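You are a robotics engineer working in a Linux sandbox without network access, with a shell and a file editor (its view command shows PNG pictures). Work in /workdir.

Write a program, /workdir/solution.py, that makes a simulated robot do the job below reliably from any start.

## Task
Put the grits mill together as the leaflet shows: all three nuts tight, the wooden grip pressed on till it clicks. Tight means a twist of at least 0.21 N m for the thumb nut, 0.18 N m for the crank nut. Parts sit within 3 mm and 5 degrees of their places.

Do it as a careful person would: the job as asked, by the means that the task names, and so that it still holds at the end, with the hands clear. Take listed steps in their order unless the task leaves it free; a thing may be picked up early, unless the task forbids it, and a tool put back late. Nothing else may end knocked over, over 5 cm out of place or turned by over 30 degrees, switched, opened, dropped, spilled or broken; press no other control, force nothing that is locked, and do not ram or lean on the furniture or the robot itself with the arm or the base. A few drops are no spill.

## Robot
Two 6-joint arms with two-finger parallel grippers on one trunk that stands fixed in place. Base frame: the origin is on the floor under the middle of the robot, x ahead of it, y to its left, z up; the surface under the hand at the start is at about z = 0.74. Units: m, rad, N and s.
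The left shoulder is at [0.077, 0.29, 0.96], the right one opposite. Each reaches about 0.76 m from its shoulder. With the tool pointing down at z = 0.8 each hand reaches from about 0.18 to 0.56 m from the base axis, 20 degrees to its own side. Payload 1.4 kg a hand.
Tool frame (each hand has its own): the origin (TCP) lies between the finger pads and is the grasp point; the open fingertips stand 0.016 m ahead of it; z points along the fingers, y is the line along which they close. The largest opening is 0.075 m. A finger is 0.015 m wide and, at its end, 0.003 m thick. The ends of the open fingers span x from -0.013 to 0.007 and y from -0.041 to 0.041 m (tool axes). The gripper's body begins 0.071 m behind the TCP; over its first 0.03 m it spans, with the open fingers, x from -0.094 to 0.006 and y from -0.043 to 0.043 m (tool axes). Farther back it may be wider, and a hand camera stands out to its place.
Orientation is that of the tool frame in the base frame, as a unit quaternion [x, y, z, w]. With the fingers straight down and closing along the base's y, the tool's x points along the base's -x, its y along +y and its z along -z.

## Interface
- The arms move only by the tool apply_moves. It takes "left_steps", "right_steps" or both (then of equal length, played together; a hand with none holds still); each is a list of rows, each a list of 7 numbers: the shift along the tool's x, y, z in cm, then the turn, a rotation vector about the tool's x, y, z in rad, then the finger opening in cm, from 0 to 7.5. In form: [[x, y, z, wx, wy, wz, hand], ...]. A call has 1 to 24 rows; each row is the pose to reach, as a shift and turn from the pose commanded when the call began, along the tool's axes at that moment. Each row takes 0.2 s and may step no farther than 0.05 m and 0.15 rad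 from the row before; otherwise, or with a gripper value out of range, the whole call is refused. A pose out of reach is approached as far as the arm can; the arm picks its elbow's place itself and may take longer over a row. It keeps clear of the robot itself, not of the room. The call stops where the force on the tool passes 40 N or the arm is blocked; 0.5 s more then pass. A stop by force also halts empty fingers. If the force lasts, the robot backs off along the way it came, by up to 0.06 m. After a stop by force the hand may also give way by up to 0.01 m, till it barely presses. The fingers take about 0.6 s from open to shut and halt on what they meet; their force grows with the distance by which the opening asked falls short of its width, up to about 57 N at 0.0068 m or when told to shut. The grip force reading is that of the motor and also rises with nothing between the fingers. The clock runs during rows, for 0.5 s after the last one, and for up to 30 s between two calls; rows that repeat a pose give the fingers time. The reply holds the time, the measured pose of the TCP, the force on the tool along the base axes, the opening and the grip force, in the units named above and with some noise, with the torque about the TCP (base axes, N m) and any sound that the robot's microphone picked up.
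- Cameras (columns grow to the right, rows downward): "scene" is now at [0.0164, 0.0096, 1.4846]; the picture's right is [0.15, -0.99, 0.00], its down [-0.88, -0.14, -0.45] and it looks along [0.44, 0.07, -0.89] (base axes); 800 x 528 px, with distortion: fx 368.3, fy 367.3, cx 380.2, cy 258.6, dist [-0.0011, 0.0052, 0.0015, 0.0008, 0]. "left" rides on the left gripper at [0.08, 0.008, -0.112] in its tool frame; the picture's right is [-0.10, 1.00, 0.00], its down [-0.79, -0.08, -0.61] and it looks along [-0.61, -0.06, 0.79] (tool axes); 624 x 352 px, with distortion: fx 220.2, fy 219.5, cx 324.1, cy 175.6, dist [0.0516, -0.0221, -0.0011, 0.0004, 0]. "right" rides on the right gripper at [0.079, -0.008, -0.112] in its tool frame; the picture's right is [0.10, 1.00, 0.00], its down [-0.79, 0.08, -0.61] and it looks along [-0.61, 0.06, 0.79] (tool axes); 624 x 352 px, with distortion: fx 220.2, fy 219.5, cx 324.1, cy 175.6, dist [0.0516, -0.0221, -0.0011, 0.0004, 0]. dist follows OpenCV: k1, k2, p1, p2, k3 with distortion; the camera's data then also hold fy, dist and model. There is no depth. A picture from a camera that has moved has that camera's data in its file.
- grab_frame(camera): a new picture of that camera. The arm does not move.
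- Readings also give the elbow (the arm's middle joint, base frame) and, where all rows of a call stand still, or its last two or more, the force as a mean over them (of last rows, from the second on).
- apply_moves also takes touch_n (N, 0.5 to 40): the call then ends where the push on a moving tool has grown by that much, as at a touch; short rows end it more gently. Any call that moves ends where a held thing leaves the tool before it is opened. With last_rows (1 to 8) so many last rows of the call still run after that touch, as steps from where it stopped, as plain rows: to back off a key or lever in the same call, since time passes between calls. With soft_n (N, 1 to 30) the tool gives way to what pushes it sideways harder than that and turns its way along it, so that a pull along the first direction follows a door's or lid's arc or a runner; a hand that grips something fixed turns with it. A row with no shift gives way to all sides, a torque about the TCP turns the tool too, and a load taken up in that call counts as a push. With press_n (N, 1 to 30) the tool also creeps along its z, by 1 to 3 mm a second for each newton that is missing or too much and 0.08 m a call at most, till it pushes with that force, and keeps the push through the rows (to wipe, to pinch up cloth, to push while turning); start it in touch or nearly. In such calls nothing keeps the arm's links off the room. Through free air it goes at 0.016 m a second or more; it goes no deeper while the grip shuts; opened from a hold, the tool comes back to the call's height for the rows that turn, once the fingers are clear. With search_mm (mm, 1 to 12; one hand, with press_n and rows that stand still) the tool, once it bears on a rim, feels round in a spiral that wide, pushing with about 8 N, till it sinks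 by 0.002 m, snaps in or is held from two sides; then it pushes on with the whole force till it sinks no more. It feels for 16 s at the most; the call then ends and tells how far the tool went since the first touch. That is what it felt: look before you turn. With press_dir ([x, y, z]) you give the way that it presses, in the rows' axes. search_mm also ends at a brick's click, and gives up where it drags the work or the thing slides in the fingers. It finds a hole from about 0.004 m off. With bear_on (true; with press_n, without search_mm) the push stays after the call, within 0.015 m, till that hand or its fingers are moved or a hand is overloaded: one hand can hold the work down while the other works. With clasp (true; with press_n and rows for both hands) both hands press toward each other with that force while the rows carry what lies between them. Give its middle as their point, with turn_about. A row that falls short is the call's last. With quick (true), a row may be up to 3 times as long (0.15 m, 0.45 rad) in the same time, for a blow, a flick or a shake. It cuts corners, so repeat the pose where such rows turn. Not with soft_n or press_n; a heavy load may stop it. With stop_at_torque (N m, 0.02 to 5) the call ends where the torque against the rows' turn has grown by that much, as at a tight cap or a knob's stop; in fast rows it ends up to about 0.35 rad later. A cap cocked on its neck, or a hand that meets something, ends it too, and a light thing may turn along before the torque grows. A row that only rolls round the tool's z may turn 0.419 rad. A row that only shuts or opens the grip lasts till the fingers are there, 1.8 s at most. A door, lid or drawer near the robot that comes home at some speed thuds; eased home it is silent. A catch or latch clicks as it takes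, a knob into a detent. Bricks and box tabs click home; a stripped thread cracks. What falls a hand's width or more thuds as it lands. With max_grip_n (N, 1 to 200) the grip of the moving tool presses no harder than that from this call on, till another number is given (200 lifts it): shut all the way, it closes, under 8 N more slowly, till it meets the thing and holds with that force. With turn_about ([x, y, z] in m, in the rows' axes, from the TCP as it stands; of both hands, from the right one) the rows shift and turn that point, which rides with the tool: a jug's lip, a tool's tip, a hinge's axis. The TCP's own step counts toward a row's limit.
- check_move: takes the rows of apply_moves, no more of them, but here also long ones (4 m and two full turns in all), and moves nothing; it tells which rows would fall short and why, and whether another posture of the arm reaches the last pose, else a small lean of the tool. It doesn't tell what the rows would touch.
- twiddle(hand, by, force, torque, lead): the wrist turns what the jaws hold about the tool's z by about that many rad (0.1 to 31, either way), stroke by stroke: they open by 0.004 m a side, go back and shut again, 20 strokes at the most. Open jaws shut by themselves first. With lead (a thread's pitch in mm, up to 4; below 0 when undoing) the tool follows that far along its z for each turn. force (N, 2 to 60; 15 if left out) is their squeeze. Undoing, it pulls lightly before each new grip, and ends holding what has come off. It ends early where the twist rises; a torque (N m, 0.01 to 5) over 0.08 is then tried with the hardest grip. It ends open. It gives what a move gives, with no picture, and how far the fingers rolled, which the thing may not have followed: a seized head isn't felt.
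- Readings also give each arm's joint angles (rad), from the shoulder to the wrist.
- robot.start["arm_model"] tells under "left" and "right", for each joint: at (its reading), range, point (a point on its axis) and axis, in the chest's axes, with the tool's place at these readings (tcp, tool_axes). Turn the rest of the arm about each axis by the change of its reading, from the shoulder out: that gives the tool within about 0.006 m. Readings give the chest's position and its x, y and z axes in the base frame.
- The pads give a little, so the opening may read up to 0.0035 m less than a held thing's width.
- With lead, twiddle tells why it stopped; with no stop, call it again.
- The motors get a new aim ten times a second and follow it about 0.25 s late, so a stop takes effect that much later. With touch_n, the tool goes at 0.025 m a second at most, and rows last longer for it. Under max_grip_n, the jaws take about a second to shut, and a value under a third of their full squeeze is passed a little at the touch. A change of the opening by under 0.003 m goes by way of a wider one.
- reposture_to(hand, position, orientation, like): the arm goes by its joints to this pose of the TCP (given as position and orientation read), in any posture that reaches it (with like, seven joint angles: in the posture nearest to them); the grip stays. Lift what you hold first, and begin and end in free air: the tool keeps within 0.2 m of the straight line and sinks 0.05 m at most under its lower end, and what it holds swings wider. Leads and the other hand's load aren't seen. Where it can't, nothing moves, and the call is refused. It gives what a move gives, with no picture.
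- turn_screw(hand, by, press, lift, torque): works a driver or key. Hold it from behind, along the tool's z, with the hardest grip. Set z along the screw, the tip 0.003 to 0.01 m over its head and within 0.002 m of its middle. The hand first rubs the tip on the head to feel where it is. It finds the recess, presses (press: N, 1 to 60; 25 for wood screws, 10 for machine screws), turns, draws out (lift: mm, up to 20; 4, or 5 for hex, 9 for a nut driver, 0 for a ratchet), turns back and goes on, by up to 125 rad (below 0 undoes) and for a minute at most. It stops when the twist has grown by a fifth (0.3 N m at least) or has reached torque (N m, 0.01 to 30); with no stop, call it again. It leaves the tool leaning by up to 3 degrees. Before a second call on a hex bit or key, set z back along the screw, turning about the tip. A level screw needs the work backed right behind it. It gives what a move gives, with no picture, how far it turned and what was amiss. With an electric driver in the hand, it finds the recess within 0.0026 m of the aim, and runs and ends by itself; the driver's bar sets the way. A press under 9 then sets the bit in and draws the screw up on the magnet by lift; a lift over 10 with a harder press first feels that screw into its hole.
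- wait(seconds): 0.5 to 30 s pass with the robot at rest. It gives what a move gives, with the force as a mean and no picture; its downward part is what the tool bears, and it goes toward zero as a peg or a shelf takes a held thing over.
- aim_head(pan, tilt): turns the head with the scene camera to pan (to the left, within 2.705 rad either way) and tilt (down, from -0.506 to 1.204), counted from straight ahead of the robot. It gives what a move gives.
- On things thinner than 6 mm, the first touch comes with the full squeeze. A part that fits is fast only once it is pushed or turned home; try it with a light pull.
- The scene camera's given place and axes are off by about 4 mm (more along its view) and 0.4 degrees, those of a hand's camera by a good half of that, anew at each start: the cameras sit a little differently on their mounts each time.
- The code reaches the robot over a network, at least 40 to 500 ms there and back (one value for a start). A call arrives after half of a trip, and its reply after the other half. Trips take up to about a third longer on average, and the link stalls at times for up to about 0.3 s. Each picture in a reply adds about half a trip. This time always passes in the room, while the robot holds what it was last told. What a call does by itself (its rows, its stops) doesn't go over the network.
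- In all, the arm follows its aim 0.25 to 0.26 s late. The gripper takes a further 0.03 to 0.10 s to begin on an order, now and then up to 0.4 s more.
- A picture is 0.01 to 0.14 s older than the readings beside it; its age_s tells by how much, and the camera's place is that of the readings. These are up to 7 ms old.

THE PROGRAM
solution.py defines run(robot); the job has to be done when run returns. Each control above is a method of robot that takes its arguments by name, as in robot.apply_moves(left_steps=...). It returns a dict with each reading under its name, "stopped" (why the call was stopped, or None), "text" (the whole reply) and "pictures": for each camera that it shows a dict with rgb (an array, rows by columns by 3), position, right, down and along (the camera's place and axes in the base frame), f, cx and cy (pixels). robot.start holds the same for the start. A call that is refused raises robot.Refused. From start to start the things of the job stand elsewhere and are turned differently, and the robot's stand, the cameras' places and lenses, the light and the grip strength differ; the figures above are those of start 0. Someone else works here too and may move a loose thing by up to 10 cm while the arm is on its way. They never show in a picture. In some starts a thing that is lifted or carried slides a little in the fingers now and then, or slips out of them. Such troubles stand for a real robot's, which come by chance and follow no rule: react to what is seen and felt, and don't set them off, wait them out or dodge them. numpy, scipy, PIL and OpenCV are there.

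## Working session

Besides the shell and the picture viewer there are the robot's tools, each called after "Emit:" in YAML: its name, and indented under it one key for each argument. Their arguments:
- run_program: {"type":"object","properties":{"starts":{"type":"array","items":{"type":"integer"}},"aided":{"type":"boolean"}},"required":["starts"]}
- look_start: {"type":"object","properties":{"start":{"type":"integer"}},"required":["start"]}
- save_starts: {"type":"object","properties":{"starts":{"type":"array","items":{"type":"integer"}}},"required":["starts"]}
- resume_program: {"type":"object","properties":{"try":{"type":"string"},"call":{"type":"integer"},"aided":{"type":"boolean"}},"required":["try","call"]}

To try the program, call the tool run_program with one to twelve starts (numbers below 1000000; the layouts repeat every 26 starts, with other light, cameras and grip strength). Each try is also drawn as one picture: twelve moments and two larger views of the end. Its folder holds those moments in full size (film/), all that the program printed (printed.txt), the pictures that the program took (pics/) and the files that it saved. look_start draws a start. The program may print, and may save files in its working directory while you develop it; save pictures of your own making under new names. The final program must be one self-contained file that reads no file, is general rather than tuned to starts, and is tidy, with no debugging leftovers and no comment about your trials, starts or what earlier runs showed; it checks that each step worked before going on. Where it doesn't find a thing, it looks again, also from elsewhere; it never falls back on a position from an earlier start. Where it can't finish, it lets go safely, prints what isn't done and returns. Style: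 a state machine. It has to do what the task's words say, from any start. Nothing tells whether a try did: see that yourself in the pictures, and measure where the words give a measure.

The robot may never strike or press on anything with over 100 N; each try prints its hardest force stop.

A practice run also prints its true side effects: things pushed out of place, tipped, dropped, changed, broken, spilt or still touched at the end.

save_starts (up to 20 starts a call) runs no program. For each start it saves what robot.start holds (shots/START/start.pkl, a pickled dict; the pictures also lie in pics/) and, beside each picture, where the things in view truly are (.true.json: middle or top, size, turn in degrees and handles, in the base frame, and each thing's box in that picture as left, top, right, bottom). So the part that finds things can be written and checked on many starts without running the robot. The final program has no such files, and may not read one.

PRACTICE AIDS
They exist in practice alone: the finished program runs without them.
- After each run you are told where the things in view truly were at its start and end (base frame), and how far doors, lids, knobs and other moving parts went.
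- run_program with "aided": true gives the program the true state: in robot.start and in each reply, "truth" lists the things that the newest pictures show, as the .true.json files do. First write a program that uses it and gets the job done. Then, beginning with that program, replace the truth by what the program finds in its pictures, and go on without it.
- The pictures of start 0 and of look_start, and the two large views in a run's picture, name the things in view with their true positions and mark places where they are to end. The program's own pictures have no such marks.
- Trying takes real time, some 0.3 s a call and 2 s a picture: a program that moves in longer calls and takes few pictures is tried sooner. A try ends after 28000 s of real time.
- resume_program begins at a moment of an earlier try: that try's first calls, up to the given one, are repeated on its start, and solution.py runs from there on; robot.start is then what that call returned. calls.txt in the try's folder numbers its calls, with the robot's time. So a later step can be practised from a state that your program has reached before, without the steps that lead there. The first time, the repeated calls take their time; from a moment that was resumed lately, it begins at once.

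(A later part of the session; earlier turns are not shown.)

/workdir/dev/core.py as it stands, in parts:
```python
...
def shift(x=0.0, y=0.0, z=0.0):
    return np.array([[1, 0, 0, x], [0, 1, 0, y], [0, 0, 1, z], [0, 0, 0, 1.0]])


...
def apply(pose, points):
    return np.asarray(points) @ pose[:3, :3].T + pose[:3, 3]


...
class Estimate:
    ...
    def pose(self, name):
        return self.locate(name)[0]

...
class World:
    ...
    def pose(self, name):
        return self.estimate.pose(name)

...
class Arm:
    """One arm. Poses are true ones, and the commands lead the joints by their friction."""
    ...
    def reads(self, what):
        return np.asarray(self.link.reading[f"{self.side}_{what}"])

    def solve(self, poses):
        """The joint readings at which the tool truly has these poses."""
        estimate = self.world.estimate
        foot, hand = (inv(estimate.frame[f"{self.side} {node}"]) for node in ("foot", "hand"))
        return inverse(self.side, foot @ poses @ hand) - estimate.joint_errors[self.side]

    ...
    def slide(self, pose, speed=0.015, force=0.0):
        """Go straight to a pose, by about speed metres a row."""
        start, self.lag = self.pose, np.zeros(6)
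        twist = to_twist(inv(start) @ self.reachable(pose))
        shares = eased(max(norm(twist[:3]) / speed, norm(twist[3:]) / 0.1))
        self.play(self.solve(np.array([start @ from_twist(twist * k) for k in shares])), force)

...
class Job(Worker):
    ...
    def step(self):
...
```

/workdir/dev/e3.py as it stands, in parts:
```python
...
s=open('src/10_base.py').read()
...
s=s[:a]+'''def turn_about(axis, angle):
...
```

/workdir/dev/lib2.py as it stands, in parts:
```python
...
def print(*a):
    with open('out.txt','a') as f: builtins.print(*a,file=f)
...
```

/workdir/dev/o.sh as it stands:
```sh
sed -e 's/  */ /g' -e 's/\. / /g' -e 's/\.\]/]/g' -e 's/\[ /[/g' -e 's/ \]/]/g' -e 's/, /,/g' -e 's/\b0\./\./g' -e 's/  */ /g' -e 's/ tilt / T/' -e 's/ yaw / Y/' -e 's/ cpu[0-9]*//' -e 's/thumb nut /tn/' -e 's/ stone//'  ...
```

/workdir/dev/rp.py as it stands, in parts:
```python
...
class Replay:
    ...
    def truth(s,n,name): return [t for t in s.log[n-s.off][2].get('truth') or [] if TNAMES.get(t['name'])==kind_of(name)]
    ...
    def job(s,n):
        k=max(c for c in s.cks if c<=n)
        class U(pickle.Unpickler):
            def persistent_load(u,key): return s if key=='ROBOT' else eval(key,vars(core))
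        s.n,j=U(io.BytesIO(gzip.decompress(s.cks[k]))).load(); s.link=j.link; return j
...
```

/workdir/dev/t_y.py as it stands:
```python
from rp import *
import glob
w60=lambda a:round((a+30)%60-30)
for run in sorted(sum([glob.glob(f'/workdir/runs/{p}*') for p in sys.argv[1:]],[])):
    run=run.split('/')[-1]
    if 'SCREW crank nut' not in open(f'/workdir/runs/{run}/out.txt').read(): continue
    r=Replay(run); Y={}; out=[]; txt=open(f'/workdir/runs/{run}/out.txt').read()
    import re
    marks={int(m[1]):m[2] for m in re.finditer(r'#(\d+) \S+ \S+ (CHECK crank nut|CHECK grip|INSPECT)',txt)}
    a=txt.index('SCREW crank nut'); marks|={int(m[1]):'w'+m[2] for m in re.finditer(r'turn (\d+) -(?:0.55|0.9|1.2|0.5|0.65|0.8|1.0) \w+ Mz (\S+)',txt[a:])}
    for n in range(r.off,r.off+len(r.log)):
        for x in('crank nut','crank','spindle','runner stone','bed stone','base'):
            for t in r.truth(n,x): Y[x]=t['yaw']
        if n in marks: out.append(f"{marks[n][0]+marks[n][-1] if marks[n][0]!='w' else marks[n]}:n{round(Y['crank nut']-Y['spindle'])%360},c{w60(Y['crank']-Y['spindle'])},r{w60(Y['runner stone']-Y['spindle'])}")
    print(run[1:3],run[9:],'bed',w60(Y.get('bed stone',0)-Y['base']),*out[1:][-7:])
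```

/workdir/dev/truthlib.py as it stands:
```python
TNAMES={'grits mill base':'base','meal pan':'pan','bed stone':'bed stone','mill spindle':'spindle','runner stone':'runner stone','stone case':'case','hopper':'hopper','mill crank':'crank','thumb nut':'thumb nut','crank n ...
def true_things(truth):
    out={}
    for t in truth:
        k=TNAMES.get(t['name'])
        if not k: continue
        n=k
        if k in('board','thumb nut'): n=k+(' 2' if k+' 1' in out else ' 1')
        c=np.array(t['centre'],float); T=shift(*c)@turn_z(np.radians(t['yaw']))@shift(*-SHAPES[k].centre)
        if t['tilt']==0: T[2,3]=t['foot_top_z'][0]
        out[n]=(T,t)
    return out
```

```bash
cd /workdir/dev; cat src/40_world.py; grep -n "LEAFLET" -A22 src/20_shapes.py | head -70
```

```text
# ---------------------------------------------------------------------------- what is where

class Link:
    """The robot and its newest readings."""

    def __init__(self, robot):
        self.robot, self.joints, self.clicked = robot, {}, False
        self.adrift = set(SIDES)        # the arms whose commanded pose is not known
        self.note(robot.start)

    def note(self, reading):
        self.reading = reading
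        sounds = reading.get("text", "").partition("heard:")[2]
        self.clicked |= "click" in sounds or "snap" in sounds
        self.clicked &= "pop" not in sounds
        for side in SIDES:
            self.joints[side] = np.delete(reading[f"{side}_joint angles"], 2)
        return reading

    def call(self, control, **arguments):
        try:
            return self.note(getattr(self.robot, control)(**arguments))
        except self.robot.Refused as refusal:
            raise Setback(f"{control} was refused: {refusal}") from refusal

    def picture(self, camera):
        return self.robot.grab_frame(camera=camera)["pictures"][camera]


def stand_distance(points):
    x, z = points[..., 0], points[..., 2]
    return np.hypot(np.maximum(x - STAND_FRONT, 0), z - np.clip(z, STAND_BOTTOM, STAND_TOP))


class Obstacles:
    """A cloud of points, the table, the robot's stand and any wall beside the table."""
    FAR = 0.08

    def __init__(self, cloud, table):
        self.tree, self.table = cKDTree(cloud, balanced_tree=False), table

    def distance(self, points):
        y, z = points[..., 1], points[..., 2]
        walls = np.minimum(self.table.left - y, y - self.table.right)
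        things = self.tree.query(points, eps=0.05, distance_upper_bound=self.FAR)[0]
        return np.min([things, stand_distance(points), walls, z - TABLE], axis=0)


CELL, FARTHEST = 0.004, 0.8
GRID = np.dstack(np.meshgrid(np.arange(0.13, 0.95, CELL), np.arange(-0.8, 0.85, CELL),
                             indexing="ij"))


def at_height(spots, z):
    return np.concatenate([spots, np.full((*spots.shape[:-1], 1), z)], -1)


class Table:
    """The table's edges. At the back it ends where the leaflet or a wall stands on it."""

    def __init__(self, cells):
        xs, ys = GRID[:, 0, 0], GRID[0, :, 1]
        self.front = xs[cells.mean(1) > 0.1].min()
        self.right, self.left = ys[cells.mean(0) > 0.1][[0, -1]]
        self.back = np.c_[(cells * xs[:, None]).max(0), ys][(ys > self.right + 0.03)
                                                            & (ys < self.left - 0.03)]
        self.cloud = np.vstack([at_height(self.back + (0.45 * height, 0), TABLE + height)
                                for height in np.arange(0, 0.3, 0.01)])

    def inset(self, spots):
        """How far spots lie from the nearest edge."""
        x, y = spots[..., 0], spots[..., 1]
        back = np.interp(y, self.back[:, 1], self.back[:, 0])
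        return np.min([x - self.front, back - x, y - self.right, self.left - y], axis=0)

    def bears(self, spots):
        """Whether things may lie at spots; the robot's stand may hide the front of the table."""
        x, y = spots[..., 0], spots[..., 1]
        return ((np.maximum(self.inset(spots), self.inset(spots + (0.06, 0))) > 0)
                & (x < FARTHEST) & (y > self.right + 0.02) & (y < self.left - 0.02))


def put_thing(estimate, name, parent, pose, spread, axes=None):
    """Set a thing at a pose, with doubt along axes: by default level ones through its middle."""
    if axes is None:
        axes = shift(*apply(pose, shape_of(name).centre))
    estimate.put(name, parent, inv(estimate.pose(parent)) @ pose)
    estimate.loosen(name, spread, inv(pose) @ axes)
    if not part_of(name).period:
        roll = estimate.slot[name].stop - 1
        estimate.covariance[roll] = estimate.covariance[:, roll] = 0


class World:
    """Where the things and the arms truly are, as far as the pictures have shown it."""

    def __init__(self, link):
        self.link = link
        self.estimate = estimate = Estimate(link.joints)
        self.things, self.mill = [], []
        self.held = {}
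        self.mounts = {}
        self.table = Table(np.ones(GRID.shape[:2], bool))
        estimate.put("head", None, np.eye(4))
        estimate.put("scene camera", "head", np.eye(4), (0.004, 0.004, 0.006, 0.007, 0.007, 0.007))
        for side in SIDES:
            given = View(side, link.reading["pictures"][side]).given
            self.mounts[side] = inv(forward(side, link.joints[side])[0]) @ given
            estimate.put(f"{side} foot", None, np.eye(4))
            estimate.loosen(f"{side} foot", [0.005] * 3 + [0.004] * 3, shift(*shoulder(side)))
            estimate.put(side, f"{side} foot", None, (0.006, 0.005, 0.005, 0.03, 0.03, 0.03))
            estimate.put(f"{side} hand", side, np.eye(4))
            estimate.put(f"{side} camera", f"{side} hand", self.mounts[side],
                         (0.0025, 0.0025, 0.003, 0.004, 0.004, 0.004))

    def pose(self, name):
        return self.estimate.pose(name)

    def middle(self, name):
        return apply(self.pose(name), shape_of(name).centre)

    def seat(self, name):
        return self.pose(part_of(name).host) @ seat_on_host(name)

    def off_seat(self, name):
        """A part's pose, counted from its seat."""
        return inv(self.seat(name)) @ self.pose(name)

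    def height(self, name):
        return part_of(name).seat + self.off_seat(name)[2, 3]

    def put(self, name, parent, pose, spread, axes=None):
        put_thing(self.estimate, name, parent, pose, spread, axes)
        if name not in self.things:
            self.things.append(name)

    def loose(self):
        return [name for name in self.things
                if name in LEAFLET and name not in [*self.mill, *self.held.values()]]

    def obstacles(self, without=(), hands=()):
        """What is in the way: the things that nobody holds, and hands at the given poses."""
        clouds = [apply(self.pose(name), shape_of(name).cloud(0.003)) for name in self.things
                  if name not in [*without, *self.held.values()]]
        balls, ways = hand_balls(0.04)[:, None], unit(np.array(list(product((-1, 0, 1), repeat=3))))
        clouds += [apply(hand, balls[..., :3] + balls[..., 3:] * ways).reshape(-1, 3)
                   for hand in hands]
        return Obstacles(np.vstack([self.table.cloud, *clouds]), self.table)

    def ground(self, name, points):
        """The height of what would bear the named thing at each point."""
        height = np.full(points.shape[:-1], TABLE)
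        for slab in self.things:
            if kind_of(slab) in SLABS and name in LEAFLET:
                *halves, top = SLABS[kind_of(slab)]
                over = (np.abs(apply(inv(self.pose(slab)), points)[..., :2]) < halves).all(-1)
                height[over] = TABLE + top
        return height

    def resting(self, name, pose, spot=None):
        """A pose let down onto the ground, with the thing's middle over spot."""
        if spot is not None:
            pose = shift(*(spot[:2] - apply(pose, shape_of(name).centre)[:2])) @ pose
        points = apply(pose, shape_of(name).points)
        return shift(z=(self.ground(name, points) - points[:, 2]).max()) @ pose

    def hovering(self, name, pose):
        """How far a tilted thing is from touching what would have to prop it up."""
        points = apply(pose, shape_of(name).points)
        ground = self.ground(name, points)
        gaps = [(points[:, 2] - level)[ground == level].min() for level in np.unique(ground)]
        askew = min(abs(tilt_of(pose) - abs(rest)) for rest in part_of(name).rests)
        return min(2 * shape_of(name).radius * askew, np.ptp(gaps) or np.inf)

    def settle(self, name):
        """Take into account that a loose thing touches the ground."""
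        points = apply(self.pose(name), shape_of(name).points)
        lowest = points[:, 2].argmin()
        drop = self.ground(name, points)[lowest] - points[lowest, 2]
        if abs(drop) < 0.005:
            self.estimate.raise_point(name, points[lowest], drop)

    def downhill(self, name, spot, margin):
        """The way that the ground falls under a thing at a spot; zero where it is level."""
        ring = circle(shape_of(name).radius + margin, 0)
        heights = self.ground(name, ring + np.r_[spot[:2], TABLE])
        return unit((heights.max() - heights) @ ring)
224:LEAFLET = ["pan", "bed stone", "spindle", "runner stone", "case", "thumb nut 1", "thumb nut 2",
225-           "hopper", "crank", "crank nut", "grip"]
226-BOARDS = ["board 1", "board 2"]
227-OFF_AXIS = {"thumb nut 1": 0.078, "thumb nut 2": -0.078, "grip": 0.084}
228-SLABS = {"board": (0.125, 0.15, 0.01), "base": (0.1, 0.072, 0.013)}
229-SOCKET = np.array([0.08, 0.07, 0.01])
230-
231-
232-def part_of(name):
233-    return PARTS[kind_of(name)]
234-
235-
236-def seat_on_host(name):
237-    part = part_of(name)
238-    return shift(OFF_AXIS.get(name, 0), 0, part.seat - PARTS[part.host].seat)
239-
240-
241-def filled(radius, *spans):
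242-    """Balls (x, y, z, radius) that fill a box."""
243-    return list(product(*(np.linspace(low + radius, high - radius,
244-                                      max(1, round((high - low) / radius / 1.3)))
245-                          for low, high in spans), [radius]))
246-
```

```bash
cd /workdir/dev; for r in 170 166 179; do grep -E "^#" ../runs/023_start$r/out.txt | awk '{n=$5" "$6" "$7; if(n!=l){printf "%s:%s | ", n,$2; l=n}}'; echo; echo; done; sed -n 1,60p src/20_shapes.py | head -5; grep -n "Part(" -A1 src/20_shapes.py | head -60
```

```text
base  :t0 | pan  :t71 | bed stone :t138 | spindle  :t241 | runner stone :t328 | case  :t410 | thumb nut 1:t494 | thumb nut 2:t797 | hopper  :t1073 | crank  :t1140 | crank nut :t1614 | grip  :t1923 | spindle  :t2127 | 

base  :t0 | pan  :t91 | bed stone :t148 | spindle  :t250 | runner stone :t300 | case  :t364 | thumb nut 1:t434 | thumb nut 2:t673 | hopper  :t962 | crank  :t1014 | crank nut :t1095 | grip  :t1553 | spindle  :t1599 | 

base  :t0 | pan  :t112 | bed stone :t192 | spindle  :t298 | runner stone :t364 | case  :t443 | thumb nut 1:t526 | thumb nut 2:t802 | hopper  :t1089 | crank  :t1156 | crank nut :t1274 | grip  :t1588 | spindle  :t1640 | 

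# ---------------------------------------------------------------------------- drawings of the parts

class Shape:
    """A solid made of lofts: stacks of rings that run up the outside and down the inside.

191:    "board": Part(leans=0, period=PI),
192:    "socket": Part(),
193:    "base": Part(holds=(Hold(shift(z=0.043), 0.026, 6),), leans=0, period=PI),
194:    "pan": Part("base", 0.014, 0.11, (Gate(0.034),),
195-                (Hold(shift(0, 0.0641, 0.015) @ turn_x(-0.113), 0.0024, 2),), 1.25, gap=0.016),
196:    "bed stone": Part("base", 0.034, 0.11, (Gate(0.045, True),),
197-                      (Hold(shift(z=0.031), 0.024),), 3.6),
198:    "spindle": Part("base", 0.02, 0.085, (Gate(0.068), Gate(0.045)),
199-                    (Hold(shift(z=0.092), 0.012),), 1.5, rests=(PI / 2,), leans=0),
200:    "runner stone": Part("base", 0.054, 0.177,
201-                         (Gate(0.149, False, 0.014), Gate(0.075, True, 0.014)),
--
203:    "case": Part("base", 0.04, 0.177, (Gate(0.076), Gate(0.055, False, 0.043)),
204-                 (Hold(shift(z=0.056), 0.0525, 24),), 2.3, period=PI),
205:    "thumb nut": Part("base", 0.088, 0.12, (Gate(0.097),),
206-                      from_all_sides(0.011, 0.01, 0.005, 0.0275),
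--
208:    "hopper": Part("case", 0.086, 0.177, (Gate(0.098),),
209-                   (Hold(shift(0, 0.0417, 0.052), 0.0026, 2),), 0.7, gap=0.016, rests=(0, 1.05)),
210:    "crank": Part("spindle", 0.146, 0.18, (Gate(0.163), Gate(0.156, True)),
211-                  tuple(Hold(shift(x, 0, 0.0095), 0.012, 2) for x in (0.025, 0.05)), 0.8,
--
213:    "crank nut": Part("spindle", 0.156, 0.185, (Gate(0.163),),
214-                      from_all_sides(0.0105, 0.008, 0.005, 0.025),
--
216:    "grip": Part("crank", 0.156, 0.19, (Gate(0.174),), from_all_sides(0.031, 0.03, 0.028, 0.025),
217-                 0.1, rests=(0, 1.5, PI), leans=0),
```

```bash
cd /workdir/dev; for r in 156 159 163 166 170 172 173 177 178 179 180 181; do echo "== $r"; grep -E "^#|>>>" ../runs/023_start$r/out.txt | grep -B1 ">>>" | grep -v "^--" | paste - - | sed -e 's/cpu[0-9]*//' | cut -c1-130 | head -7; done; OMP_NUM_THREADS=1 timeout 300 python t_y.py 023 2>&1 | tail -30 | cut -c1-260
```

```text
== 156
#682 t1627  PRESS grip	>>> grip: it does not click
#698 t1658  PRESS grip	>>> grip: it does not click
#705 t1672  SET_DOWN grip	>>> grip: the right arm stopped: stopped in row 14 (right hand): the held thing left the tool; the comma
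#715 t1696  SEARCH grip	>>> grip: it is nowhere to be seen
#786 t1914  PICK grip	>>> grip: the fingers do not have it
#806 t1977  SEARCH grip	>>> grip: it is nowhere to be seen
== 159
#45 t136  DRAW_BASE base	>>> base: the left arm stopped: stopped in row 8 (left hand): the held thing left the tool; the commanded
#250 t580  SET_DOWN thumb nut 1	>>> thumb nut 1: the right arm stopped: stopped in row 17 (right hand): the held thing left the to
#606 t1391  SCREW crank nut	>>> crank nut: the fingers do not have it
#636 t1463  SCREW crank nut	>>> crank nut: the fingers do not have it
#666 t1535  SCREW crank nut	>>> crank nut: the fingers do not have it
#697 t1610  SCREW crank nut	>>> crank nut: the fingers do not have it
#734 t1700  SCREW crank nut	>>> crank nut: the fingers do not have it
== 163
#743 t1550  INSPECT spindle	>>> The mill is together.
== 166
#552 t1105  PICK crank nut	>>> crank nut: the right arm stopped: out of reach
#570 t1165  PICK crank nut	>>> crank nut: the fingers met something
#808 t1686  INSPECT spindle	>>> The mill is together.
== 170
#492 t1147  PICK crank	>>> crank: the fingers do not have it
#571 t1406  INSERT crank	>>> crank: it sits oddly in the fingers
#778 t1943  INSERT grip	>>> grip: the right arm stopped: stopped in row 7 (right hand): the held thing left the tool; the commande
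#892 t2203  INSPECT spindle	>>> The mill is together.
== 172
#670 t1573  PICK crank nut	>>> crank nut: the left arm stopped: stopped in row 7 (left hand): the held thing left the tool; the co
== 173
#347 t687  PICK thumb nut 2	>>> thumb nut 2: the fingers met something
#708 t1429  INSPECT spindle	>>> The mill is together.
== 177
#377 t785  INSERT thumb nut 2	>>> thumb nut 2: the right arm stopped: out of reach
#567 t1190  PICK crank nut	>>> crank nut: the fingers met something
#626 t1343  SCREW crank nut	>>> crank nut: reposture_to was refused: it found no way there; nothing moved
#670 t1446  RECOVER crank nut	>>> crank nut: reposture_to was refused: it found no way there; nothing moved
#670 t1446  RECOVER crank nut	>>> crank nut: reposture_to was refused: it found no way there; nothing moved
#670 t1446  RECOVER crank nut	>>> crank nut: reposture_to was refused: it found no way there; nothing moved
#670 t1446  RECOVER crank nut	>>> crank nut: reposture_to was refused: it found no way there; nothing moved
== 178
#204 t407  PICK runner stone	>>> runner stone: the runner stone is not where it was
#408 t820  PICK thumb nut 2	>>> thumb nut 2: the fingers met something
#692 t1450  SCREW crank nut	>>> crank nut: the fingers do not have it
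#723 t1518  SCREW crank nut	>>> crank nut: the fingers do not have it
#753 t1584  SCREW crank nut	>>> crank nut: the fingers do not have it
#783 t1653  SCREW crank nut	>>> crank nut: the fingers do not have it
#813 t1717  SCREW crank nut	>>> crank nut: the fingers do not have it
== 179
#716 t1684  INSPECT spindle	>>> The mill is together.
== 180
#776 t1536  PRESS grip	>>> grip: it does not click
#783 t1549  INSERT grip	>>> grip: the crank is not where it was
#786 t1554  SET_DOWN grip	>>> grip: the right arm stopped: stopped in row 17 (right hand): the held thing left the tool; the comma
#828 t1675  INSERT grip	>>> grip: the crank is not where it was
#860 t1745  INSERT grip	>>> grip: the crank is not where it was
#864 t1758  INSERT grip	>>> grip: the crank is not where it was
#894 t1827  INSERT grip	>>> grip: the crank is not where it was
== 181
#751 t1527  PICK grip	>>> grip: the grip is not where it was
#815 t1658  INSPECT spindle	>>> The mill is together.
23 156 bed 0 w0.4:n95,c20,r6 Ct:n95,c2,r-4
23 159 bed 3 Ct:n210,c0,r3 Ct:n215,c0,r3 Ct:n219,c0,r4 Ct:n227,c0,r1 Ct:n346,c0,r5
23 163 bed 0 w0.42:n142,c23,r6 Ct:n142,c1,r-5 Cp:n142,c1,r-2 IT:n142,c1,r0
23 166 bed 3 w0.1:n54,c2,r-1 w0.61:n320,c19,r5 Ct:n320,c2,r-2 Cp:n320,c2,r-1 IT:n320,c2,r0
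23 170 bed 1 w0.09:n220,c0,r5 w0.48:n88,c21,r7 Ct:n88,c1,r-4 Cp:n88,c1,r0 IT:n87,c0,r0
23 173 bed 0 w0.38:n99,c19,r6 Ct:n99,c2,r-3 Cp:n99,c2,r-1 IT:n99,c2,r0
23 177 bed -3
23 178 bed 2 Ct:n288,c0,r5 Ct:n283,c0,r4 Ct:n281,c-1,r3 Ct:n282,c0,r3 Ct:n281,c-1,r1
23 179 bed 2 w0.07:n256,c1,r4 w0.43:n233,c25,r6 Ct:n234,c2,r-3 Cp:n234,c2,r-2 IT:n234,c2,r0
23 180 bed 3 w0.13:n5,c1,r4 w0.46:n145,c22,r6 Ct:n145,c2,r-3
23 181 bed 4 w0.42:n143,c22,r6 Ct:n143,c2,r-5 Cp:n143,c2,r-3 IT:n143,c2,r0
```

```bash
cd /workdir/dev; ./o.sh 023_start166 220 | awk '/^#552 /,/^#590 /' | head -50; echo ======; ./o.sh 023_start173 220 | awk '/^#347 /,/INSERT/' | head -30; echo =====; ./o.sh 023_start177 220 | awk '/^#377 /,/LET_GO/' | head -40
```

```text
#552 t1105 PICK crank nut
 plan right .48 True [36.3 9.4 89.6]
 crank -1 est[-41.6 -13.1 141.8] true[-42.1 -14.8 140] T10/10 Y-21/-21
 look 558 r bae63 bee39 crt82 e[3 0 -0] T0/0 Y0/-23
 ! 561 right hand out of reach,approached as far as the arm can: row 4 (row 4: the arm would meet the robot's body; short by .004 m and .0 rad)
>>> crank nut: the right arm stopped: out of reach
#561 t1145 RECOVER crank nut
 released e[3 0 -0] T0/0 Y0/-23
#563 t1148 CHOOSE crank nut
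#566 t1156 FIND crank nut
 crank -1 est[-41.6 -13.1 141.8] true[-42.1 -14.8 140] T10/9 Y-21/-21
 look 570 l bae60 e[3 0 -0] T0/0 Y0/-23
 rec 570 l crank nut True e[4 -0 -0] T0/0 Y0/-23
#570 t1165 PICK crank nut
 plan right .48 True [36.3 9.4 89.6]
 crank -1 est[-41.6 -13.1 141.8] true[-42.1 -14.8 140] T10/9 Y-21/-21
 look 576 r bae66 crt82 e[4 0 0] T0/0 Y0/-23
>>> crank nut: the fingers met something
#579 t1204 RECOVER crank nut
 released e[4 0 0] T0/0 Y0/-23
#580 t1206 CHOOSE crank nut
#583 t1214 FIND crank nut
 look 587 r bae73 e[4 0 0] T0/0 Y0/-23
 rec 587 r crank nut True e[3 1 0] T0/0 Y-0/-23
#587 t1223 PICK crank nut
 plan right .72 False [28.6 -11.6 75]
 crank -1 est[-41.6 -13.1 141.8] true[-42.1 -14.8 140] T10/9 Y-21/-21
 look 589 r bae73 crt88 e[3 1 0] T0/0 Y0/-23
 hold crank nut 24.7 60.2 [-.6 -1 .6 -2.3 .8 -.4] e[3 1 0] T0/0 Y0/-22
#594 t1255 SET_DOWN crank nut
 look 597 r bae74 crt85 e[4 0 1] T2/1 Y104/127
 released e[3 2 1] T0/0 Y105/128
#603 t1271 FIND crank nut
 crank -1 est[-41.6 -13.1 141.8] true[-42.1 -14.8 140] T10/9 Y-21/-21
 look 605 r bae62 spe9 e[3 2 1] T0/0 Y105/128
 rec 605 r crank nut True e[3 0 -0] T0/0 Y0/128
#605 t1275 PICK crank nut
 plan left .0 True [36.3 9.4 89.6]
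 look 611 l crt77 e[3 0 0] T0/0 Y0/128
 hold crank nut 24.8 60.7 [.3 1.3 .3 .8 -3.5 -1.9] e[3 0 0] T0/0 Y0/128
#616 t1302 INSERT crank nut
 crank .73 est[-43 -13.2 140.6] true[-42.1 -14.8 140] T10/9 Y-21/-21
 look 618 l bae71 crt61 est[.3 1 186.8] true[1.4 -.1 187] T0/0 Y-10/-167
 mill est[.3 1 186.8] true[1.4 -.1 187] T0/0 Y-10/-167
 lower .168 est[-3.7 .1 168.3] true[-3.1 -2.5 169] T1/1 Y-10/-167
 crank .61 est[-42.7 -13.2 141.3] true[-42.1 -14.8 140] T9/9 Y-21/-21
 look 621 l bae71 crt59 est[-4.2 -.9 169.1] true[-3.1 -2.5 169] T2/1 Y-10/-167
 mill est[-4.2 -.9 169.1] true[-3.1 -2.5 169] T2/1 Y-10/-167
 land .163 [0 0] est[-4.1 .6 161.6] true[-3 -1.1 162] T4/2 Y-10/-167
 crank .7 est[-41.8 -12.1 141.5] true[-40.5 -13.5 141] T8/8 Y-22/-21
======
#347 t687 PICK tn2
 plan right .12 True [42.3 6.5 82.8]
 look 349 r th276 e[2 1 0] T0/0 Y-0/-124
>>> tn2: the fingers met something
#352 t697 RECOVER tn2
 released e[2 1 0] T0/0 Y-0/-124
#353 t699 CHOOSE tn2
#356 t709 FIND tn2
 look 360 r bae74 bee38 e[2 1 0] T0/0 Y-0/-124
 rec 360 r tn2 True e[3 2 1] T2/0 Y-0/-124
#360 t720 PICK tn2
 plan right .12 True [42.3 6.5 82.8]
 look 362 r bae61 th274 e[2 2 1] T1/0 Y-0/-124
 hold tn2 26.8 50.2 [.7 -0 .1 .4 3.6 -.5] e[2 2 -0] T1/0 Y-0/-124
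#366 t732 INSERT tn2
=====
#377 t785 INSERT tn2
 look 379 r bae72 bee38 th274 est[-78.2 -.2 118.9] true[-77 -.3 120.5] T2/0 Y179/115
 mill est[-80.1 -.7 115.6] true[-77 -.3 120.5] T10/0 Y-180/115
 lower .102 est[-78.4 .8 102.2] true[-76.1 2.7 106.5] T1/10 Y-179/115
 look 382 r bae70 th270 bee24 est[-78.2 2.5 101.9] true[-76.1 2.7 106.5] T0/10 Y-179/115
 mill est[-78.2 2.5 101.9] true[-76.1 2.7 106.5] T0/10 Y-179/115
 land .097 [0 0] est[-78.6 -3.2 92] true[-79 -.4 96.5] T2/7 Y-179/115
 ! 387 right hand out of reach,approached as far as the arm can: row 2 (row 2: the arm would meet the robot's body; short by .004 m and .087 rad)
>>> tn2: the right arm stopped: out of reach
#387 t804 RECOVER tn2
 released est[-78 0 94] true[-78 -.4 95.5] T0/0 Y178/113
#391 t808 CHOOSE tn2
#394 t817 CHECK tn2
 look 398 l bae53 th277 est[-77.7 -.2 94.5] true[-78 -.4 95.5] T1/0 Y178/113
#398 t826 SCREW tn2
 stroke left .0 -2.88
 look 400 l bae75 th276 est[-78.1 .3 95.8] true[-78 -.4 95.5] T1/0 Y178/113
 hold tn2 26.599999999999998 55.8 [-.6 1.5 -.2 -2.6 -.4 3] est[-78.1 .3 95.8] true[-78 -.4 95.5] T1/0 Y178/113
 turn 405 -2.88 False Mz .08 F [-2.5 1.7 1.9] w .0266 est[-78.1 .3 95.8] true[-78 -.4 94.5] T1/0 Y178/-52 
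 turn 410 -2.88 False Mz .07 F [-3.5 1.6 1.5] w .0262 est[-78.1 .3 95.8] true[-78 -.4 94.5] T1/0 Y178/143 
 turn 415 -2.88 False Mz .04 F [-3 3.3 .2] w .0268 est[-78.1 .3 95.8] true[-78 -.4 93.5] T1/0 Y178/-21 
 turn 420 -2.88 False Mz .03 F [-1 .2 1] w .0268 est[-78.1 .3 95.8] true[-78 -.4 93.5] T1/0 Y178/173 
 turn 425 -2.88 False Mz .03 F [-2.4 1.2 1.1] w .0264 est[-78.1 .3 95.8] true[-78 -.4 92.5] T1/0 Y178/9 
 turn 430 -2.88 False Mz .05 F [-1.2 .7 1.6] w .0266 est[-78.1 .3 95.8] true[-78 -.4 92.5] T1/0 Y178/-155 
 turn 435 -2.88 False Mz .05 F [-1.9 .9 .8] w .0267 est[-78.1 .3 95.8] true[-78 -.4 91.5] T1/0 Y178/39 
 turn 440 -2.88 False Mz .06 F [-1.4 .7 1.6] w .0264 est[-78.1 .3 95.8] true[-78 -.4 90.5] T1/0 Y178/-126 
 turn 445 -2.88 False Mz .04 F [-2.9 1.4 .5] w .0265 est[-78.1 .3 95.8] true[-78 -.4 90.5] T1/0 Y178/69 
 turn 450 -2.88 False Mz .05 F [-2.9 2.6 1.5] w .0269 est[-78.1 .3 95.8] true[-78 -.4 89.5] T1/0 Y178/-96 
 turn 455 -2.88 False Mz .08 F [-2.5 .9 1.2] w .0262 est[-78.1 .3 95.8] true[-78 -.4 89.5] T1/0 Y178/99 
 turn 460 -2.88 False Mz .02 F [-1.9 1.4 .7] w .0269 est[-78.1 .3 95.8] true[-78 -.4 88.5] T1/0 Y178/-66 
 turn 465 -2.88 False Mz .06 F [-2.8 1.8 1.1] w .0268 est[-78.1 .3 95.8] true[-78 -.4 88.5] T1/0 Y178/128 
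 ! 469 stopped in row 6 (left hand): the torque grew by the amount asked; the commanded pose is now the measured one
 turn 469 -2.88 True Mz -.16 F [.4 1 1] w .0267 est[-78.1 .3 95.8] true[-78 -.4 87.5] T1/0 Y178/95 
 turn 474 -.5 False Mz .56 F [1.2 -1.5 .3] w .0264 est[-78.1 .3 95.8] true[-78 -.4 87.5] T1/0 Y178/83 
 released est[-78 -0 88] true[-78 -.4 87.5] T0/0 Y178/83
#477 t1010 CHECK tn2
 look 478 l bae65 th275 est[-77.7 .1 87.8] true[-78 -.4 87.5] T0/0 Y178/83
#478 t1010 CHOOSE tn2
#481 t1018 FIND hopper
 look 485 r bae57 e[2 2 -0] T0/0 Y-0/-170
```

```bash
cd /workdir/dev; cat src/60_plan.py; sed -n 241,263p src/20_shapes.py
```

```text
# ---------------------------------------------------------------------------- planning

APPROACH, RISE = 0.045, 0.05
EASY_PITCH = 0.26           # the lean of the tool that puts the wrist straight over the fingers
YAWS = around(24)
YAW_STEP = YAWS[1]
LONGEST_STROKE = 11         # in steps of yaw
REGRASP_COST, CRAMPED_COST = 3.0, 20.0
CRAMPED_GAP, CRAMPED_LIFTS = 0.008, (0, 0.003, 0.0055, 0.0075)

Grasp = namedtuple("Grasp", "pose width opening dislike")
Move = namedtuple("Move", "arm grasp turn target final")
Station = namedtuple("Station", "poses costs")
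Stroke = namedtuple("Stroke", "arm grasp angle cost")


def grasp_at(hold, turn, pitch, gap, lift=0.0, dislike=0.0):
    """The tool's pose in a part's frame, with the fingertips equally deep at any pitch."""
    lift += 0.0071 * (np.cos(pitch) - 1) + max(0.0068 * np.sin(pitch), -0.004 * np.sin(pitch))
    return Grasp(hold.frame @ pointing_down((0, 0, lift), turn, pitch) @ shift(*-PAD),
                 hold.width, hold.width + gap, dislike + abs(pitch - EASY_PITCH))


@cache
def grasps_of(name, cramped=False):
    """The grasps at which only the pads meet a part; cramped ones are narrow and shallow."""
    part, tree = part_of(name), cKDTree(shape_of(name).cloud(0.002))
    gap, lifts = (CRAMPED_GAP, CRAMPED_LIFTS) if cramped else (part.gap, [0])

    def room(grasp, opening):
        balls = hand_balls(opening)
        return (tree.query(apply(grasp.pose, balls[:, :3]))[0] - balls[:, 3]).min()

    grasps = [grasp_at(hold, turn, EASY_PITCH + step, gap, lift,
                       150 * lift + 0.8 * (hold is not part.holds[0]))
              for hold, lift in product(part.holds, lifts) for turn in around(hold.turns)
              for step in (np.arange(-1.2, 0.9, 0.12) if hold.frame[2, 2] ** 2 > 0.5
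                           else np.arange(-0.6, 0.3, 0.2))]
    return [grasp for grasp in grasps
            if room(grasp, grasp.opening) > 0.001 and room(grasp, grasp.width) > -0.002]


def own_turns(name):
    """The turns about its own axis that leave a part as it was."""
    period = part_of(name).period
    return np.array([turn_z(yaw) for yaw in (around(round(2 * PI / period)) if period else YAWS)])


class Planner:
    """Chooses hands, grasps and places."""

    def __init__(self, world, arms):
        self.world, self.arms = world, arms

    def station(self, grasps, poses, obstacles, rise=RISE):
        """What it costs to take or leave a part, by arm, grasp and pose of the part."""
        tools = poses @ np.array([grasp.pose for grasp in grasps])[:, None]
        dislike = np.array([[grasp.dislike] for grasp in grasps])
        balls = hand_balls(grasps[0].opening)
        downward = (tools[..., 2, 2] < -0.4) & (np.abs(tools[..., 2, 1]) < 0.5)
        tools, costs = tools[downward], np.full((len(self.arms), *downward.shape), np.inf)
        for arm, table in zip(self.arms, costs):
            cost = np.max([arm.strain(stop) for stop in
                           (tools, tools @ shift(z=-APPROACH), shift(z=rise) @ tools)], axis=0)
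            reached = np.isfinite(cost)
            cost[reached] += arm.crowding(tools[reached], balls, obstacles)
            table[downward] = cost + np.abs(tools[:, 2, 1])
        return Station(poses, costs + dislike)

    def at_seat(self, name, grasps, obstacles):
        """The station in the mill. Nuts and hexagons need room there for a sixth of a turn."""
        part = part_of(name)
        turns = own_turns(name) if part.period == PI else np.array([turn_z(yaw) for yaw in YAWS])
        poses, costs = self.station(grasps, self.world.seat(name) @ turns, obstacles,
                                    part.clear - part.seat)
        if part.tight or part.gates[-1].keyed:
            costs = np.max([np.roll(costs, step, -1) for step in range(5)], axis=0)
        slant = np.array([[tilt_of(grasp.pose @ turn_x(PI))] for grasp in grasps])
        return Station(poses, costs + 8 * bool(part.tight) * np.maximum(slant - 0.4, 0))

    def on_ground(self, name, grasps, spots, rests, obstacles):
        """Pairs of stations: to leave a part on the ground, perhaps askew, and to take it again."""
        world, part = self.world, part_of(name)
        tilts = (0, 0.2, -0.2) if len(part.rests) > 1 and not part.period else (0,)
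        for spot, rest in product(spots, rests):
            period = part.period or 2 * PI * (abs(np.sin(rest)) > 0.1)
            for yaw in around(max(1, round(period / 0.8)), period):
                pose, turns = world.resting(name, turn_z(yaw) @ turn_x(rest), spot), own_turns(name)
                poses = np.array([world.resting(name, pose @ turn @ turn_y(tilt), spot)
                                  for tilt in tilts for turn in turns])
                costs = self.station(grasps, poses, obstacles).costs
                yield (Station(poses, costs + 4 * np.repeat(np.abs(tilts), len(turns))),
                       Station(poses[:len(turns)], costs[..., :len(turns)]))

    def next_move(self, name, lane=None):
        """The first move on a part's way into the mill, or out of the base's lane if given."""
        lowest, best = np.inf, None
        for cost, move, enough in self.moves(name, lane):
            if cost < lowest:
                lowest, best = cost, move
            if lowest < enough:
                break
        if best is None:
            raise Setback(f"no grasp brings the {name} on")
        return best

    def moves(self, name, lane):
        """Moves from an ever wider search, each with its cost and the cost that ends the search.

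        A part that can only be had with a cramped grasp is first moved into the open.
        """
        world, part = self.world, part_of(name)
        obstacles, spots = world.obstacles(without=[name]), self.free_spots(name, lane)
        for cramped in (False, True):
            grasps, relays = grasps_of(name, cramped), []
            start = self.station(grasps, world.pose(name) @ own_turns(name), obstacles)
            usable = np.isfinite(start.costs).any((0, 2))
            if not usable.any():
                continue
            if cramped:
                grasps = list(compress(grasps, usable))
                start = start._replace(costs=start.costs[:, usable])
            seat = None if cramped or lane is not None else self.at_seat(name, grasps, obstacles)
            for count, rests, enough in ((0, (), 2 + REGRASP_COST),
                                         (6, part.rests[:1], 4 * REGRASP_COST),
                                         (3, part.rests[1:], CRAMPED_COST)):
                relays += self.on_ground(name, grasps, spots[:count], rests, obstacles)
                cost, station = self.route(start, relays, seat)
                if np.isfinite(cost):
                    both = start.costs.min(-1) + station.costs.min(-1)
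                    arm, grasp = np.unravel_index(both.argmin(), both.shape)
                    move = Move(self.arms[arm], grasps[grasp],
                                own_turns(name)[start.costs[arm, grasp].argmin()],
                                station.poses[station.costs[arm, grasp].argmin()], station is seat)
                    yield cost + cramped * CRAMPED_COST, move, enough + cramped * CRAMPED_COST

    @staticmethod
    def route(start, relays, seat):
        """The cost and the first station of the cheapest way to the seat, or else to the ground."""
        stations = [leave for leave, _ in relays] + ([seat] if seat else [])
        if not stations:
            return np.inf, None
        leave = np.array([station.costs.min(-1).ravel() for station in stations])
        take = np.array([station.costs.min(-1).ravel()
                         for station in [start] + [take for _, take in relays]])
        steps, onward = (take[:, None] + leave).min(-1), np.zeros(len(stations))
        if seat:
            onward[:-1] = np.inf
            for _ in range(3):
                onward[:-1] = REGRASP_COST + (steps[1:] + onward).min(1)
        totals = steps[0] + onward
        return totals.min(), stations[totals.argmin()]

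    def lane_distance(self, points, lanes):
        """How close the base comes to points when it is drawn along each lane."""
        base = self.world.pose("base")
        moves = np.linspace(0, 1, 7)[:, None, None] * np.asarray(lanes)[..., None, None, :]
        local = (points[:, :2] - base[:2, 3] - moves) @ base[:2, :2]
        return norm(np.maximum(np.abs(local) - (0.078, 0.05), 0), axis=-1).min(-2) - 0.022

    def free_spots(self, name, lane=None):
        """Spots with level ground and room for a part, the handiest first."""
        world, radius = self.world, max(shape_of(name).radius, shape_of(name).height / 2)
        spots = GRID[::3, ::3].reshape(-1, 2)
        others = np.vstack([apply(world.pose(other), shape_of(other).cloud(0.01))[:, :2]
                            for other in world.things if other not in [name, *BOARDS]])
        room = np.minimum(cKDTree(others).query(spots)[0], world.table.inset(spots)) - radius
        if lane is not None:
            room = np.minimum(room, self.lane_distance(spots, lane) - radius - 0.03)
        rings = at_height(spots, TABLE)[:, None] + circle(radius + 0.012, 0, 12)
        reach = np.array([norm(spots - shoulder(side)[:2], axis=1) for side in SIDES])
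        cost = (np.maximum(reach.max(0), 0.5) + 2 * np.abs(reach.min(0) - 0.36)
                - 4 * np.minimum(room, 0.08))
        cost[(room < 0.02) | (np.ptp(world.ground(name, rings), axis=1) > 0)] = np.inf
        chosen = []
        while np.isfinite(cost.min()) and len(chosen) < 6:
            chosen.append(spots[cost.argmin()])
            cost[norm(spots - chosen[-1], axis=1) < 0.07] = np.inf
        return chosen

    def in_lane(self, lanes):
        """For each loose part, whether it is in the way of the base along each lane."""
        world = self.world
        return {name: self.lane_distance(apply(world.pose(name), shape_of(name).cloud(0.02)),
                                         lanes).min(-1) < 0.02 for name in world.loose()}

    def lane(self):
        """The shift that brings the base within good reach of both arms; None if it is there."""
        world, base = self.world, self.world.pose("base")
        lanes = np.array([(0, 0), *product(range(-30, 5), range(-10, 10))]) / 100
        reach = [norm(base[:2, 3] + lanes - shoulder(side)[:2], axis=1) for side in SIDES]
        beyond = np.maximum(np.sort(reach, 0).T - (0.39, 0.49), 0)
        if beyond[0].max() < 0.03:
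            return None
        corners = apply(base, oblong(-100, 100, 72, 22, 0) / 1000)[:, :2]
        cost = (5 * beyond.sum(1) + norm(lanes, axis=1) + 0.02 * sum(self.in_lane(lanes).values())
                + 50 * np.maximum(0.012 - world.table.inset(corners + lanes[:, None]).min(1), 0))
        for board in BOARDS:
            room = self.lane_distance(apply(world.pose(board), SHAPES["board"].points[::9]), lanes)
            cost += 50 * np.maximum(min(0.015, room[0].min()) - room.min(1), 0)
        best = lanes[cost.argmin()]
        return best if norm(best) > 0.035 and cost.min() < cost[0] - 0.08 else None

    def shove(self, name, grasps, way):
        """The move that takes a thing a level way, or as much of it as one grasp can."""
        pose, obstacles = self.world.pose(name), self.world.obstacles(without=[name])
        for share in (1, 0.5, 0.25):
            poses = np.array([shift(*way * share * k) @ pose for k in (0, 0.33, 0.67, 1)])
            costs = self.station(grasps, poses, obstacles, 0).costs.max(-1)
            if np.isfinite(costs.min()):
                arm, grasp = np.unravel_index(costs.argmin(), costs.shape)
                return Move(self.arms[arm], grasps[grasp], np.eye(4), poses[-1], False)
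        raise Setback(f"no hand has room to move the {name}")

    def stroke(self, name, grasps, angle, arms, hands=()):
        """The grasp that turns a part in the mill by as much of an angle as can be."""
        pose, obstacles = self.world.pose(name), self.world.obstacles([name], hands)
        angles = np.linspace(0, angle, int(abs(angle) / YAW_STEP) + 2)
        tools = (np.array([pose @ turn_z(step) for step in angles])
                 @ np.array([grasp.pose for grasp in grasps])[:, None])
        balls, strokes = hand_balls(grasps[0].opening), []
        for arm in arms:
            costs = np.maximum(arm.strain(tools), arm.strain(tools @ shift(z=-APPROACH)))
            reached = np.isfinite(costs)
            costs[reached] += arm.crowding(tools[reached], balls, obstacles)
            costs = np.maximum.accumulate(costs, 1) + 4 * np.log(angle / (angles + 1e-3 * angle))
            strokes += [Stroke(arm, grasp, angles[1 + cost[1:].argmin()],
                               cost[1:].min() + 3 * grasp.dislike)
                        for grasp, cost in zip(grasps, costs)]
        best = min(strokes, key=lambda stroke: stroke.cost)
        if np.isinf(best.cost):
            raise Setback(f"no hand has room to turn the {name}")
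        return best

    def nut_stroke(self, name, arms, hands=(), steps=LONGEST_STROKE, across=None):
        """A stroke on a nut in the mill, with the fingers closing along across if that is given."""
        grasps = [grasp_at(part_of(name).holds[0], yaw, EASY_PITCH + step, part_of(name).gap)
                  for yaw in YAWS for step in (0, -0.15, 0.2)]
        if across is not None:
            grasps = [grasp for grasp in grasps
                      if abs((self.world.pose(name) @ grasp.pose)[:3, 1] @ across) > 0.97]
        return self.stroke(name, grasps, -steps * YAW_STEP, arms, hands)

    def crank_hold(self):
        """How to hold the crank's pin clear of the other hand, after turning it by an angle."""
        world, turner = self.world, self.nut_stroke("crank nut", self.arms)
        arm = next(arm for arm in self.arms if arm is not turner.arm)
        obstacles = world.obstacles(["crank"], [
            world.pose("crank nut") @ turn_z(share * turner.angle) @ turner.grasp.pose
            for share in np.linspace(0.15, 0.85, 5)])
        grasps = [grasp_at(CRANK_PIN, PI + turn, pitch, 0.02) for turn in np.linspace(-1.2, 1.2, 9)
                  for pitch in (0.7, 0.9, 1.1, 1.3)]
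        tools = (np.array([world.pose("crank") @ turn_z(yaw) for yaw in YAWS])
                 @ np.array([grasp.pose for grasp in grasps])[:, None])
        costs = np.maximum(arm.strain(tools), arm.strain(tools @ shift(z=-APPROACH)))
        costs += 2 * arm.crowding(tools, hand_balls(0.03), obstacles)
        costs += 0.8 * (YAWS > 0) + 0.1 * np.abs(wrap(YAWS))
        if np.isinf(costs.min()):
            raise Setback("no hand has room to hold the crank")
        grasp, yaw = np.unravel_index(costs.argmin(), costs.shape)
        return Stroke(arm, grasps[grasp], wrap(YAWS[yaw]), costs.min())
def filled(radius, *spans):
    """Balls (x, y, z, radius) that fill a box."""
    return list(product(*(np.linspace(low + radius, high - radius,
                                      max(1, round((high - low) / radius / 1.3)))
                          for low, high in spans), [radius]))


@cache
def hand_balls(opening):
    """The room that a hand takes up: its body, camera, bracket, wrist and fingers."""
    balls = (filled(21, (-96, 9), (-60, 60), (-110, -67))
             + filled(6, (-96, -84), (-51, 51), (-81, -69))
             + filled(21, (66, 108), (-30, 30), (-142, -100))
             + filled(18, (-20, 90), (-24, 24), (-148, -112))
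             + filled(40, (-90, 4), (-45, 45), (-190, -95))
             + filled(50, (-94, 6), (-50, 50), (-280, -140)))
    for z in (13.5, 10, 6, 1, -5, -12, -21, -32, -45, -60):
        radius = np.interp(z, (-60, -13, 13.5), (14, 4, 1.5))
        back = np.interp(z, (-60, 13.5), (-80, -7))
        balls += [(x, way * (500 * opening + radius), z, radius)
                  for x, _ in filled(radius, (back, 6)) for way in (1, -1)]
    return np.array(balls) / 1000
```

```bash
cd /workdir/dev; cat rp.py; cat ck.py
```

```text
"""Replay a logged run offline from a checkpoint, with the current code."""
import sys,pickle,gzip,io; sys.path[:0]=['/workdir/dev']
from core import *
import core
exec(open('/workdir/dev/truthlib.py').read())
np.set_printoptions(suppress=True,linewidth=200,precision=3)
class Halt(Exception): pass
Grasp.__new__.__defaults__=(0,); Arm.mishaps=[]
class Replay:
    class Refused(Exception): pass
    def __init__(s,run):
        s.log=pickle.load(open(f'/workdir/runs/{run}/log.pkl','rb')); s.cks=pickle.load(open(f'/workdir/runs/{run}/cks.pkl','rb')); s.off=min(s.cks); s.halt=1e9
    def get(s,n):
        e=dict(s.log[n-s.off][2])
        if 'pictures' in e: e['pictures']={a:dict(p,rgb=cv2.imdecode(p['rgb'],1)) for a,p in e['pictures'].items()}
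        return e
    def truth(s,n,name): return [t for t in s.log[n-s.off][2].get('truth') or [] if TNAMES.get(t['name'])==kind_of(name)]
    def grab_frame(s,camera):
        if s.n>=s.halt: raise Halt
        s.n+=1
        while s.log[s.n-s.off][0]!='grab_frame': s.link.note(s.get(s.n)); s.n+=1
        return s.get(s.n)
    def __getattr__(s,c):
        def f(**k):
            if s.n>=s.halt: raise Halt
            if s.log[s.n+1-s.off][0]=='grab_frame': return dict(s.link.reading,stopped=None)
            s.n+=1; return s.get(s.n)
        return f
    def job(s,n):
        k=max(c for c in s.cks if c<=n)
        class U(pickle.Unpickler):
            def persistent_load(u,key): return s if key=='ROBOT' else eval(key,vars(core))
        s.n,j=U(io.BytesIO(gzip.decompress(s.cks[k]))).load(); s.link=j.link; return j
    def upto(s,n):
        """job just before processing picture n -> (job, view)"""
        j=s.job(n-1); f=Eyes.take_picture; box=[]
        def g(e,c):
            v=f(e,c)
            if s.n>=n: box.append(v); raise Halt
            return v
        Eyes.take_picture=g
        try:
            while 1: j.step()
        except Halt: pass
        finally: Eyes.take_picture=f
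        return j,box[0]
def overlay(job,view,names,scale=1,cover=True):
    im=cv2.resize(view.image.clip(0,255).astype(np.uint8),None,fx=scale,fy=scale,interpolation=cv2.INTER_CUBIC)
    if cover: m=cv2.resize(view.cover,im.shape[1::-1],interpolation=0)<9; im[m]=im[m]*[.7,.7,1]
    for o in job.world.estimate.outlines(view,names) if names else []:
        for p in o.pixels: cv2.circle(im,tuple(int(round(x)) for x in (p+.5)*scale-.5),0,(0,255,0),-1)
    return im
def save(im,f='/workdir/v/a.png'): cv2.imwrite(f,im[...,::-1])
def why(j,v,name,near=None,top=3):
    G=[]; f=Eyes.refined
    def g(e,view,n,guess):
        r=f(e,view,n,guess); G.append(r); return r
    Eyes.refined=g
    try: ok=j.recognise(v,name,near)
    finally: Eyes.refined=f
    seen=[]
    for x in sorted(G,key=lambda x:-x.score):
        d=f"{(apply(x.pose,shape_of(name).centre)*100).round().astype(int)}T{round(np.degrees(tilt_of(x.pose))/10)*10}"
        if d not in [s[0] for s in seen]: seen.append((d,x.score))
    print(name,ok,' '.join(f'{d}:{s:.2f}' for d,s in seen[:top]))
def crop(j,v,point,half,scale,names=()):
    p=v.project(apply(inv(j.world.pose(v.camera)),point)); im=overlay(j,v,list(names),scale)
    return cv2.getRectSubPix(im,(2*half*scale,)*2,tuple(map(float,p*scale)))
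def placed(j,v):
    names=[n for n in j.world.things if n in [*BOARDS,*j.world.mill]]+FINGERS
    v.scores=j.eyes.fit(v,names,COARSE[2:]); return j.eyes.masked(v,FINGERS)
def scenes(r): return [i+r.off for i,(c,k,e) in enumerate(r.log) if c=='grab_frame' and k['camera']=='scene']
import pickle,gzip,io,sys; sys.path[:0]=['/workdir/dev']
import core
class U(pickle.Unpickler):
    def persistent_load(s,k): return s.robot if k=='ROBOT' else eval(k,vars(core))
def cks(run): return pickle.load(open(f'/workdir/runs/{run}/cks.pkl','rb'))
def unpack(b,robot=None):
    u=U(io.BytesIO(gzip.decompress(b))); u.robot=robot; return u.load()[1]
```

```bash
cd /workdir/dev; cat > t_r.py <<'E'
from rp import *
np.set_printoptions(precision=1)
f=Arm.reach
def g(s,pose):
    s.slide(pose,0.008); m=(pose-s.pose)[:3,3]; j=s.solve(pose)
    print('  miss1',m*1000,'tool',(inv(pose)@s.pose)[:3,3]*1000,'F',s.reads('wrist_force'),'dj',(j-s.joints)*1000,'tip z',apply(pose,(0,0,.016))[2]*1000, 'at',pose[:3,3]*1000,'j',j)
    if norm(m)>0.003:
        s.slide(shift(*m/2)@pose); m=(pose-s.pose)[:3,3]; print('  miss2',m*1000,'F',s.reads('wrist_force'),'dj',(j-s.joints)*1000)
    return norm(m)<0.005
Arm.reach=g
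for run,n in (('173',347),('173',360),('166',570),('177',567),('178',408)):
    r=Replay('023_start'+run); j=r.job(n); print(run,n,j.state,j.name)
    j.step(); print('  ',[(np.round(np.array(t['centre'])*1000),t['tilt']) for k in (n,) for t in r.truth(k,j.name)])
E
OMP_NUM_THREADS=1 python t_r.py 2>&1 | cut -c1-250
```

```text
173 347 State.PICK thumb nut 2
  miss1 [ 2.6 -5.  -8.1] tool [ 2.1 -1.2 -9.6] F [-4.5  1.7  6.9] dj [ -9.7  20.3   3.1 -30.6   7.    4.2] tip z 743.9457564005914 at [ 466.9 -291.8  758.8] j [0.1 0.8 1.7 0.6 1.9 1.4]
  miss2 [ 1.9 -4.9 -8.4] F [-5.8  1.8  9.1] dj [ -9.7  17.3  10.1 -33.6   7.   21.2]
thumb nut 2: the fingers met something
   [(array([286., 138., 835.]), 0), (array([ 466., -297.,  747.]), 0)]
173 360 State.PICK thumb nut 2
  miss1 [0.5 0.6 0.3] tool [0.7 0.5 0.1] F [ 0.3 -0.5 -0.4] dj [ 0.  -0.3 -0.8 -0.4 -3.5  0.3] tip z 744.2730311863427 at [ 468.3 -298.7  759.2] j [-0.1  0.8  1.7  0.7  1.2 -1.6]
   [(array([286., 138., 835.]), 0), (array([ 466., -297.,  747.]), 0)]
166 570 State.PICK crank nut
  miss1 [-11.    3.6  -7.1] tool [  3.6  -2.3 -12.9] F [ 0.7 -0.1  0.4] dj [ 28.6  18.4   3.8 -15.   -3.8   4.7] tip z 745.5804715954721 at [221.7  28.4 757.4] j [ 0.9  0.7  1.8  0.8  0.8 -1.9]
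  miss2 [-12.2   2.4  -4.7] F [ 1.2 -1.   1. ] dj [ 28.6  21.4 -12.2  22.   -3.8 -16.3]
crank nut: the fingers met something
   [(array([213.,  31., 748.]), 0)]
177 567 State.PICK crank nut
  miss1 [-14.7 -19.4 -20.7] tool [-15.8  -3.1 -27.5] F [-3.3 -7.6  9. ] dj [-6.  79.4 23.4 -0.5 -7.2 13.5] tip z 743.5098240412434 at [ 229.6 -114.7  758.6] j [ 0.9  0.7  1.9  0.8  1.6 -0.1]
  miss2 [-12.8 -21.4  -4.6] F [-1.5 -7.8  7.9] dj [-16.   72.4 -29.6 100.5  -7.2   8.5]
crank nut: the fingers met something
   [(array([ 229., -117.,  748.]), 0)]
178 408 State.PICK thumb nut 2
  miss1 [-4.1 -1.6 -7.2] tool [ 1.4 -0.5 -8.3] F [0.2 1.6 5.5] dj [  8.7  11.6   7.6 -19.3  -1.8   3.4] tip z 744.1673772501664 at [ 257.6 -137.6  759. ] j [ 1.1  1.1  1.1  1.   1.2 -1.8]
  miss2 [-3.4 -1.1 -7.2] F [ 1.3 -0.1  9.3] dj [  6.7  11.6   7.6 -16.3  -1.8  -8.6]
thumb nut 2: the fingers met something
   [(array([ 255., -136.,  747.]), 0), (array([346., 140., 835.]), 0)]
```

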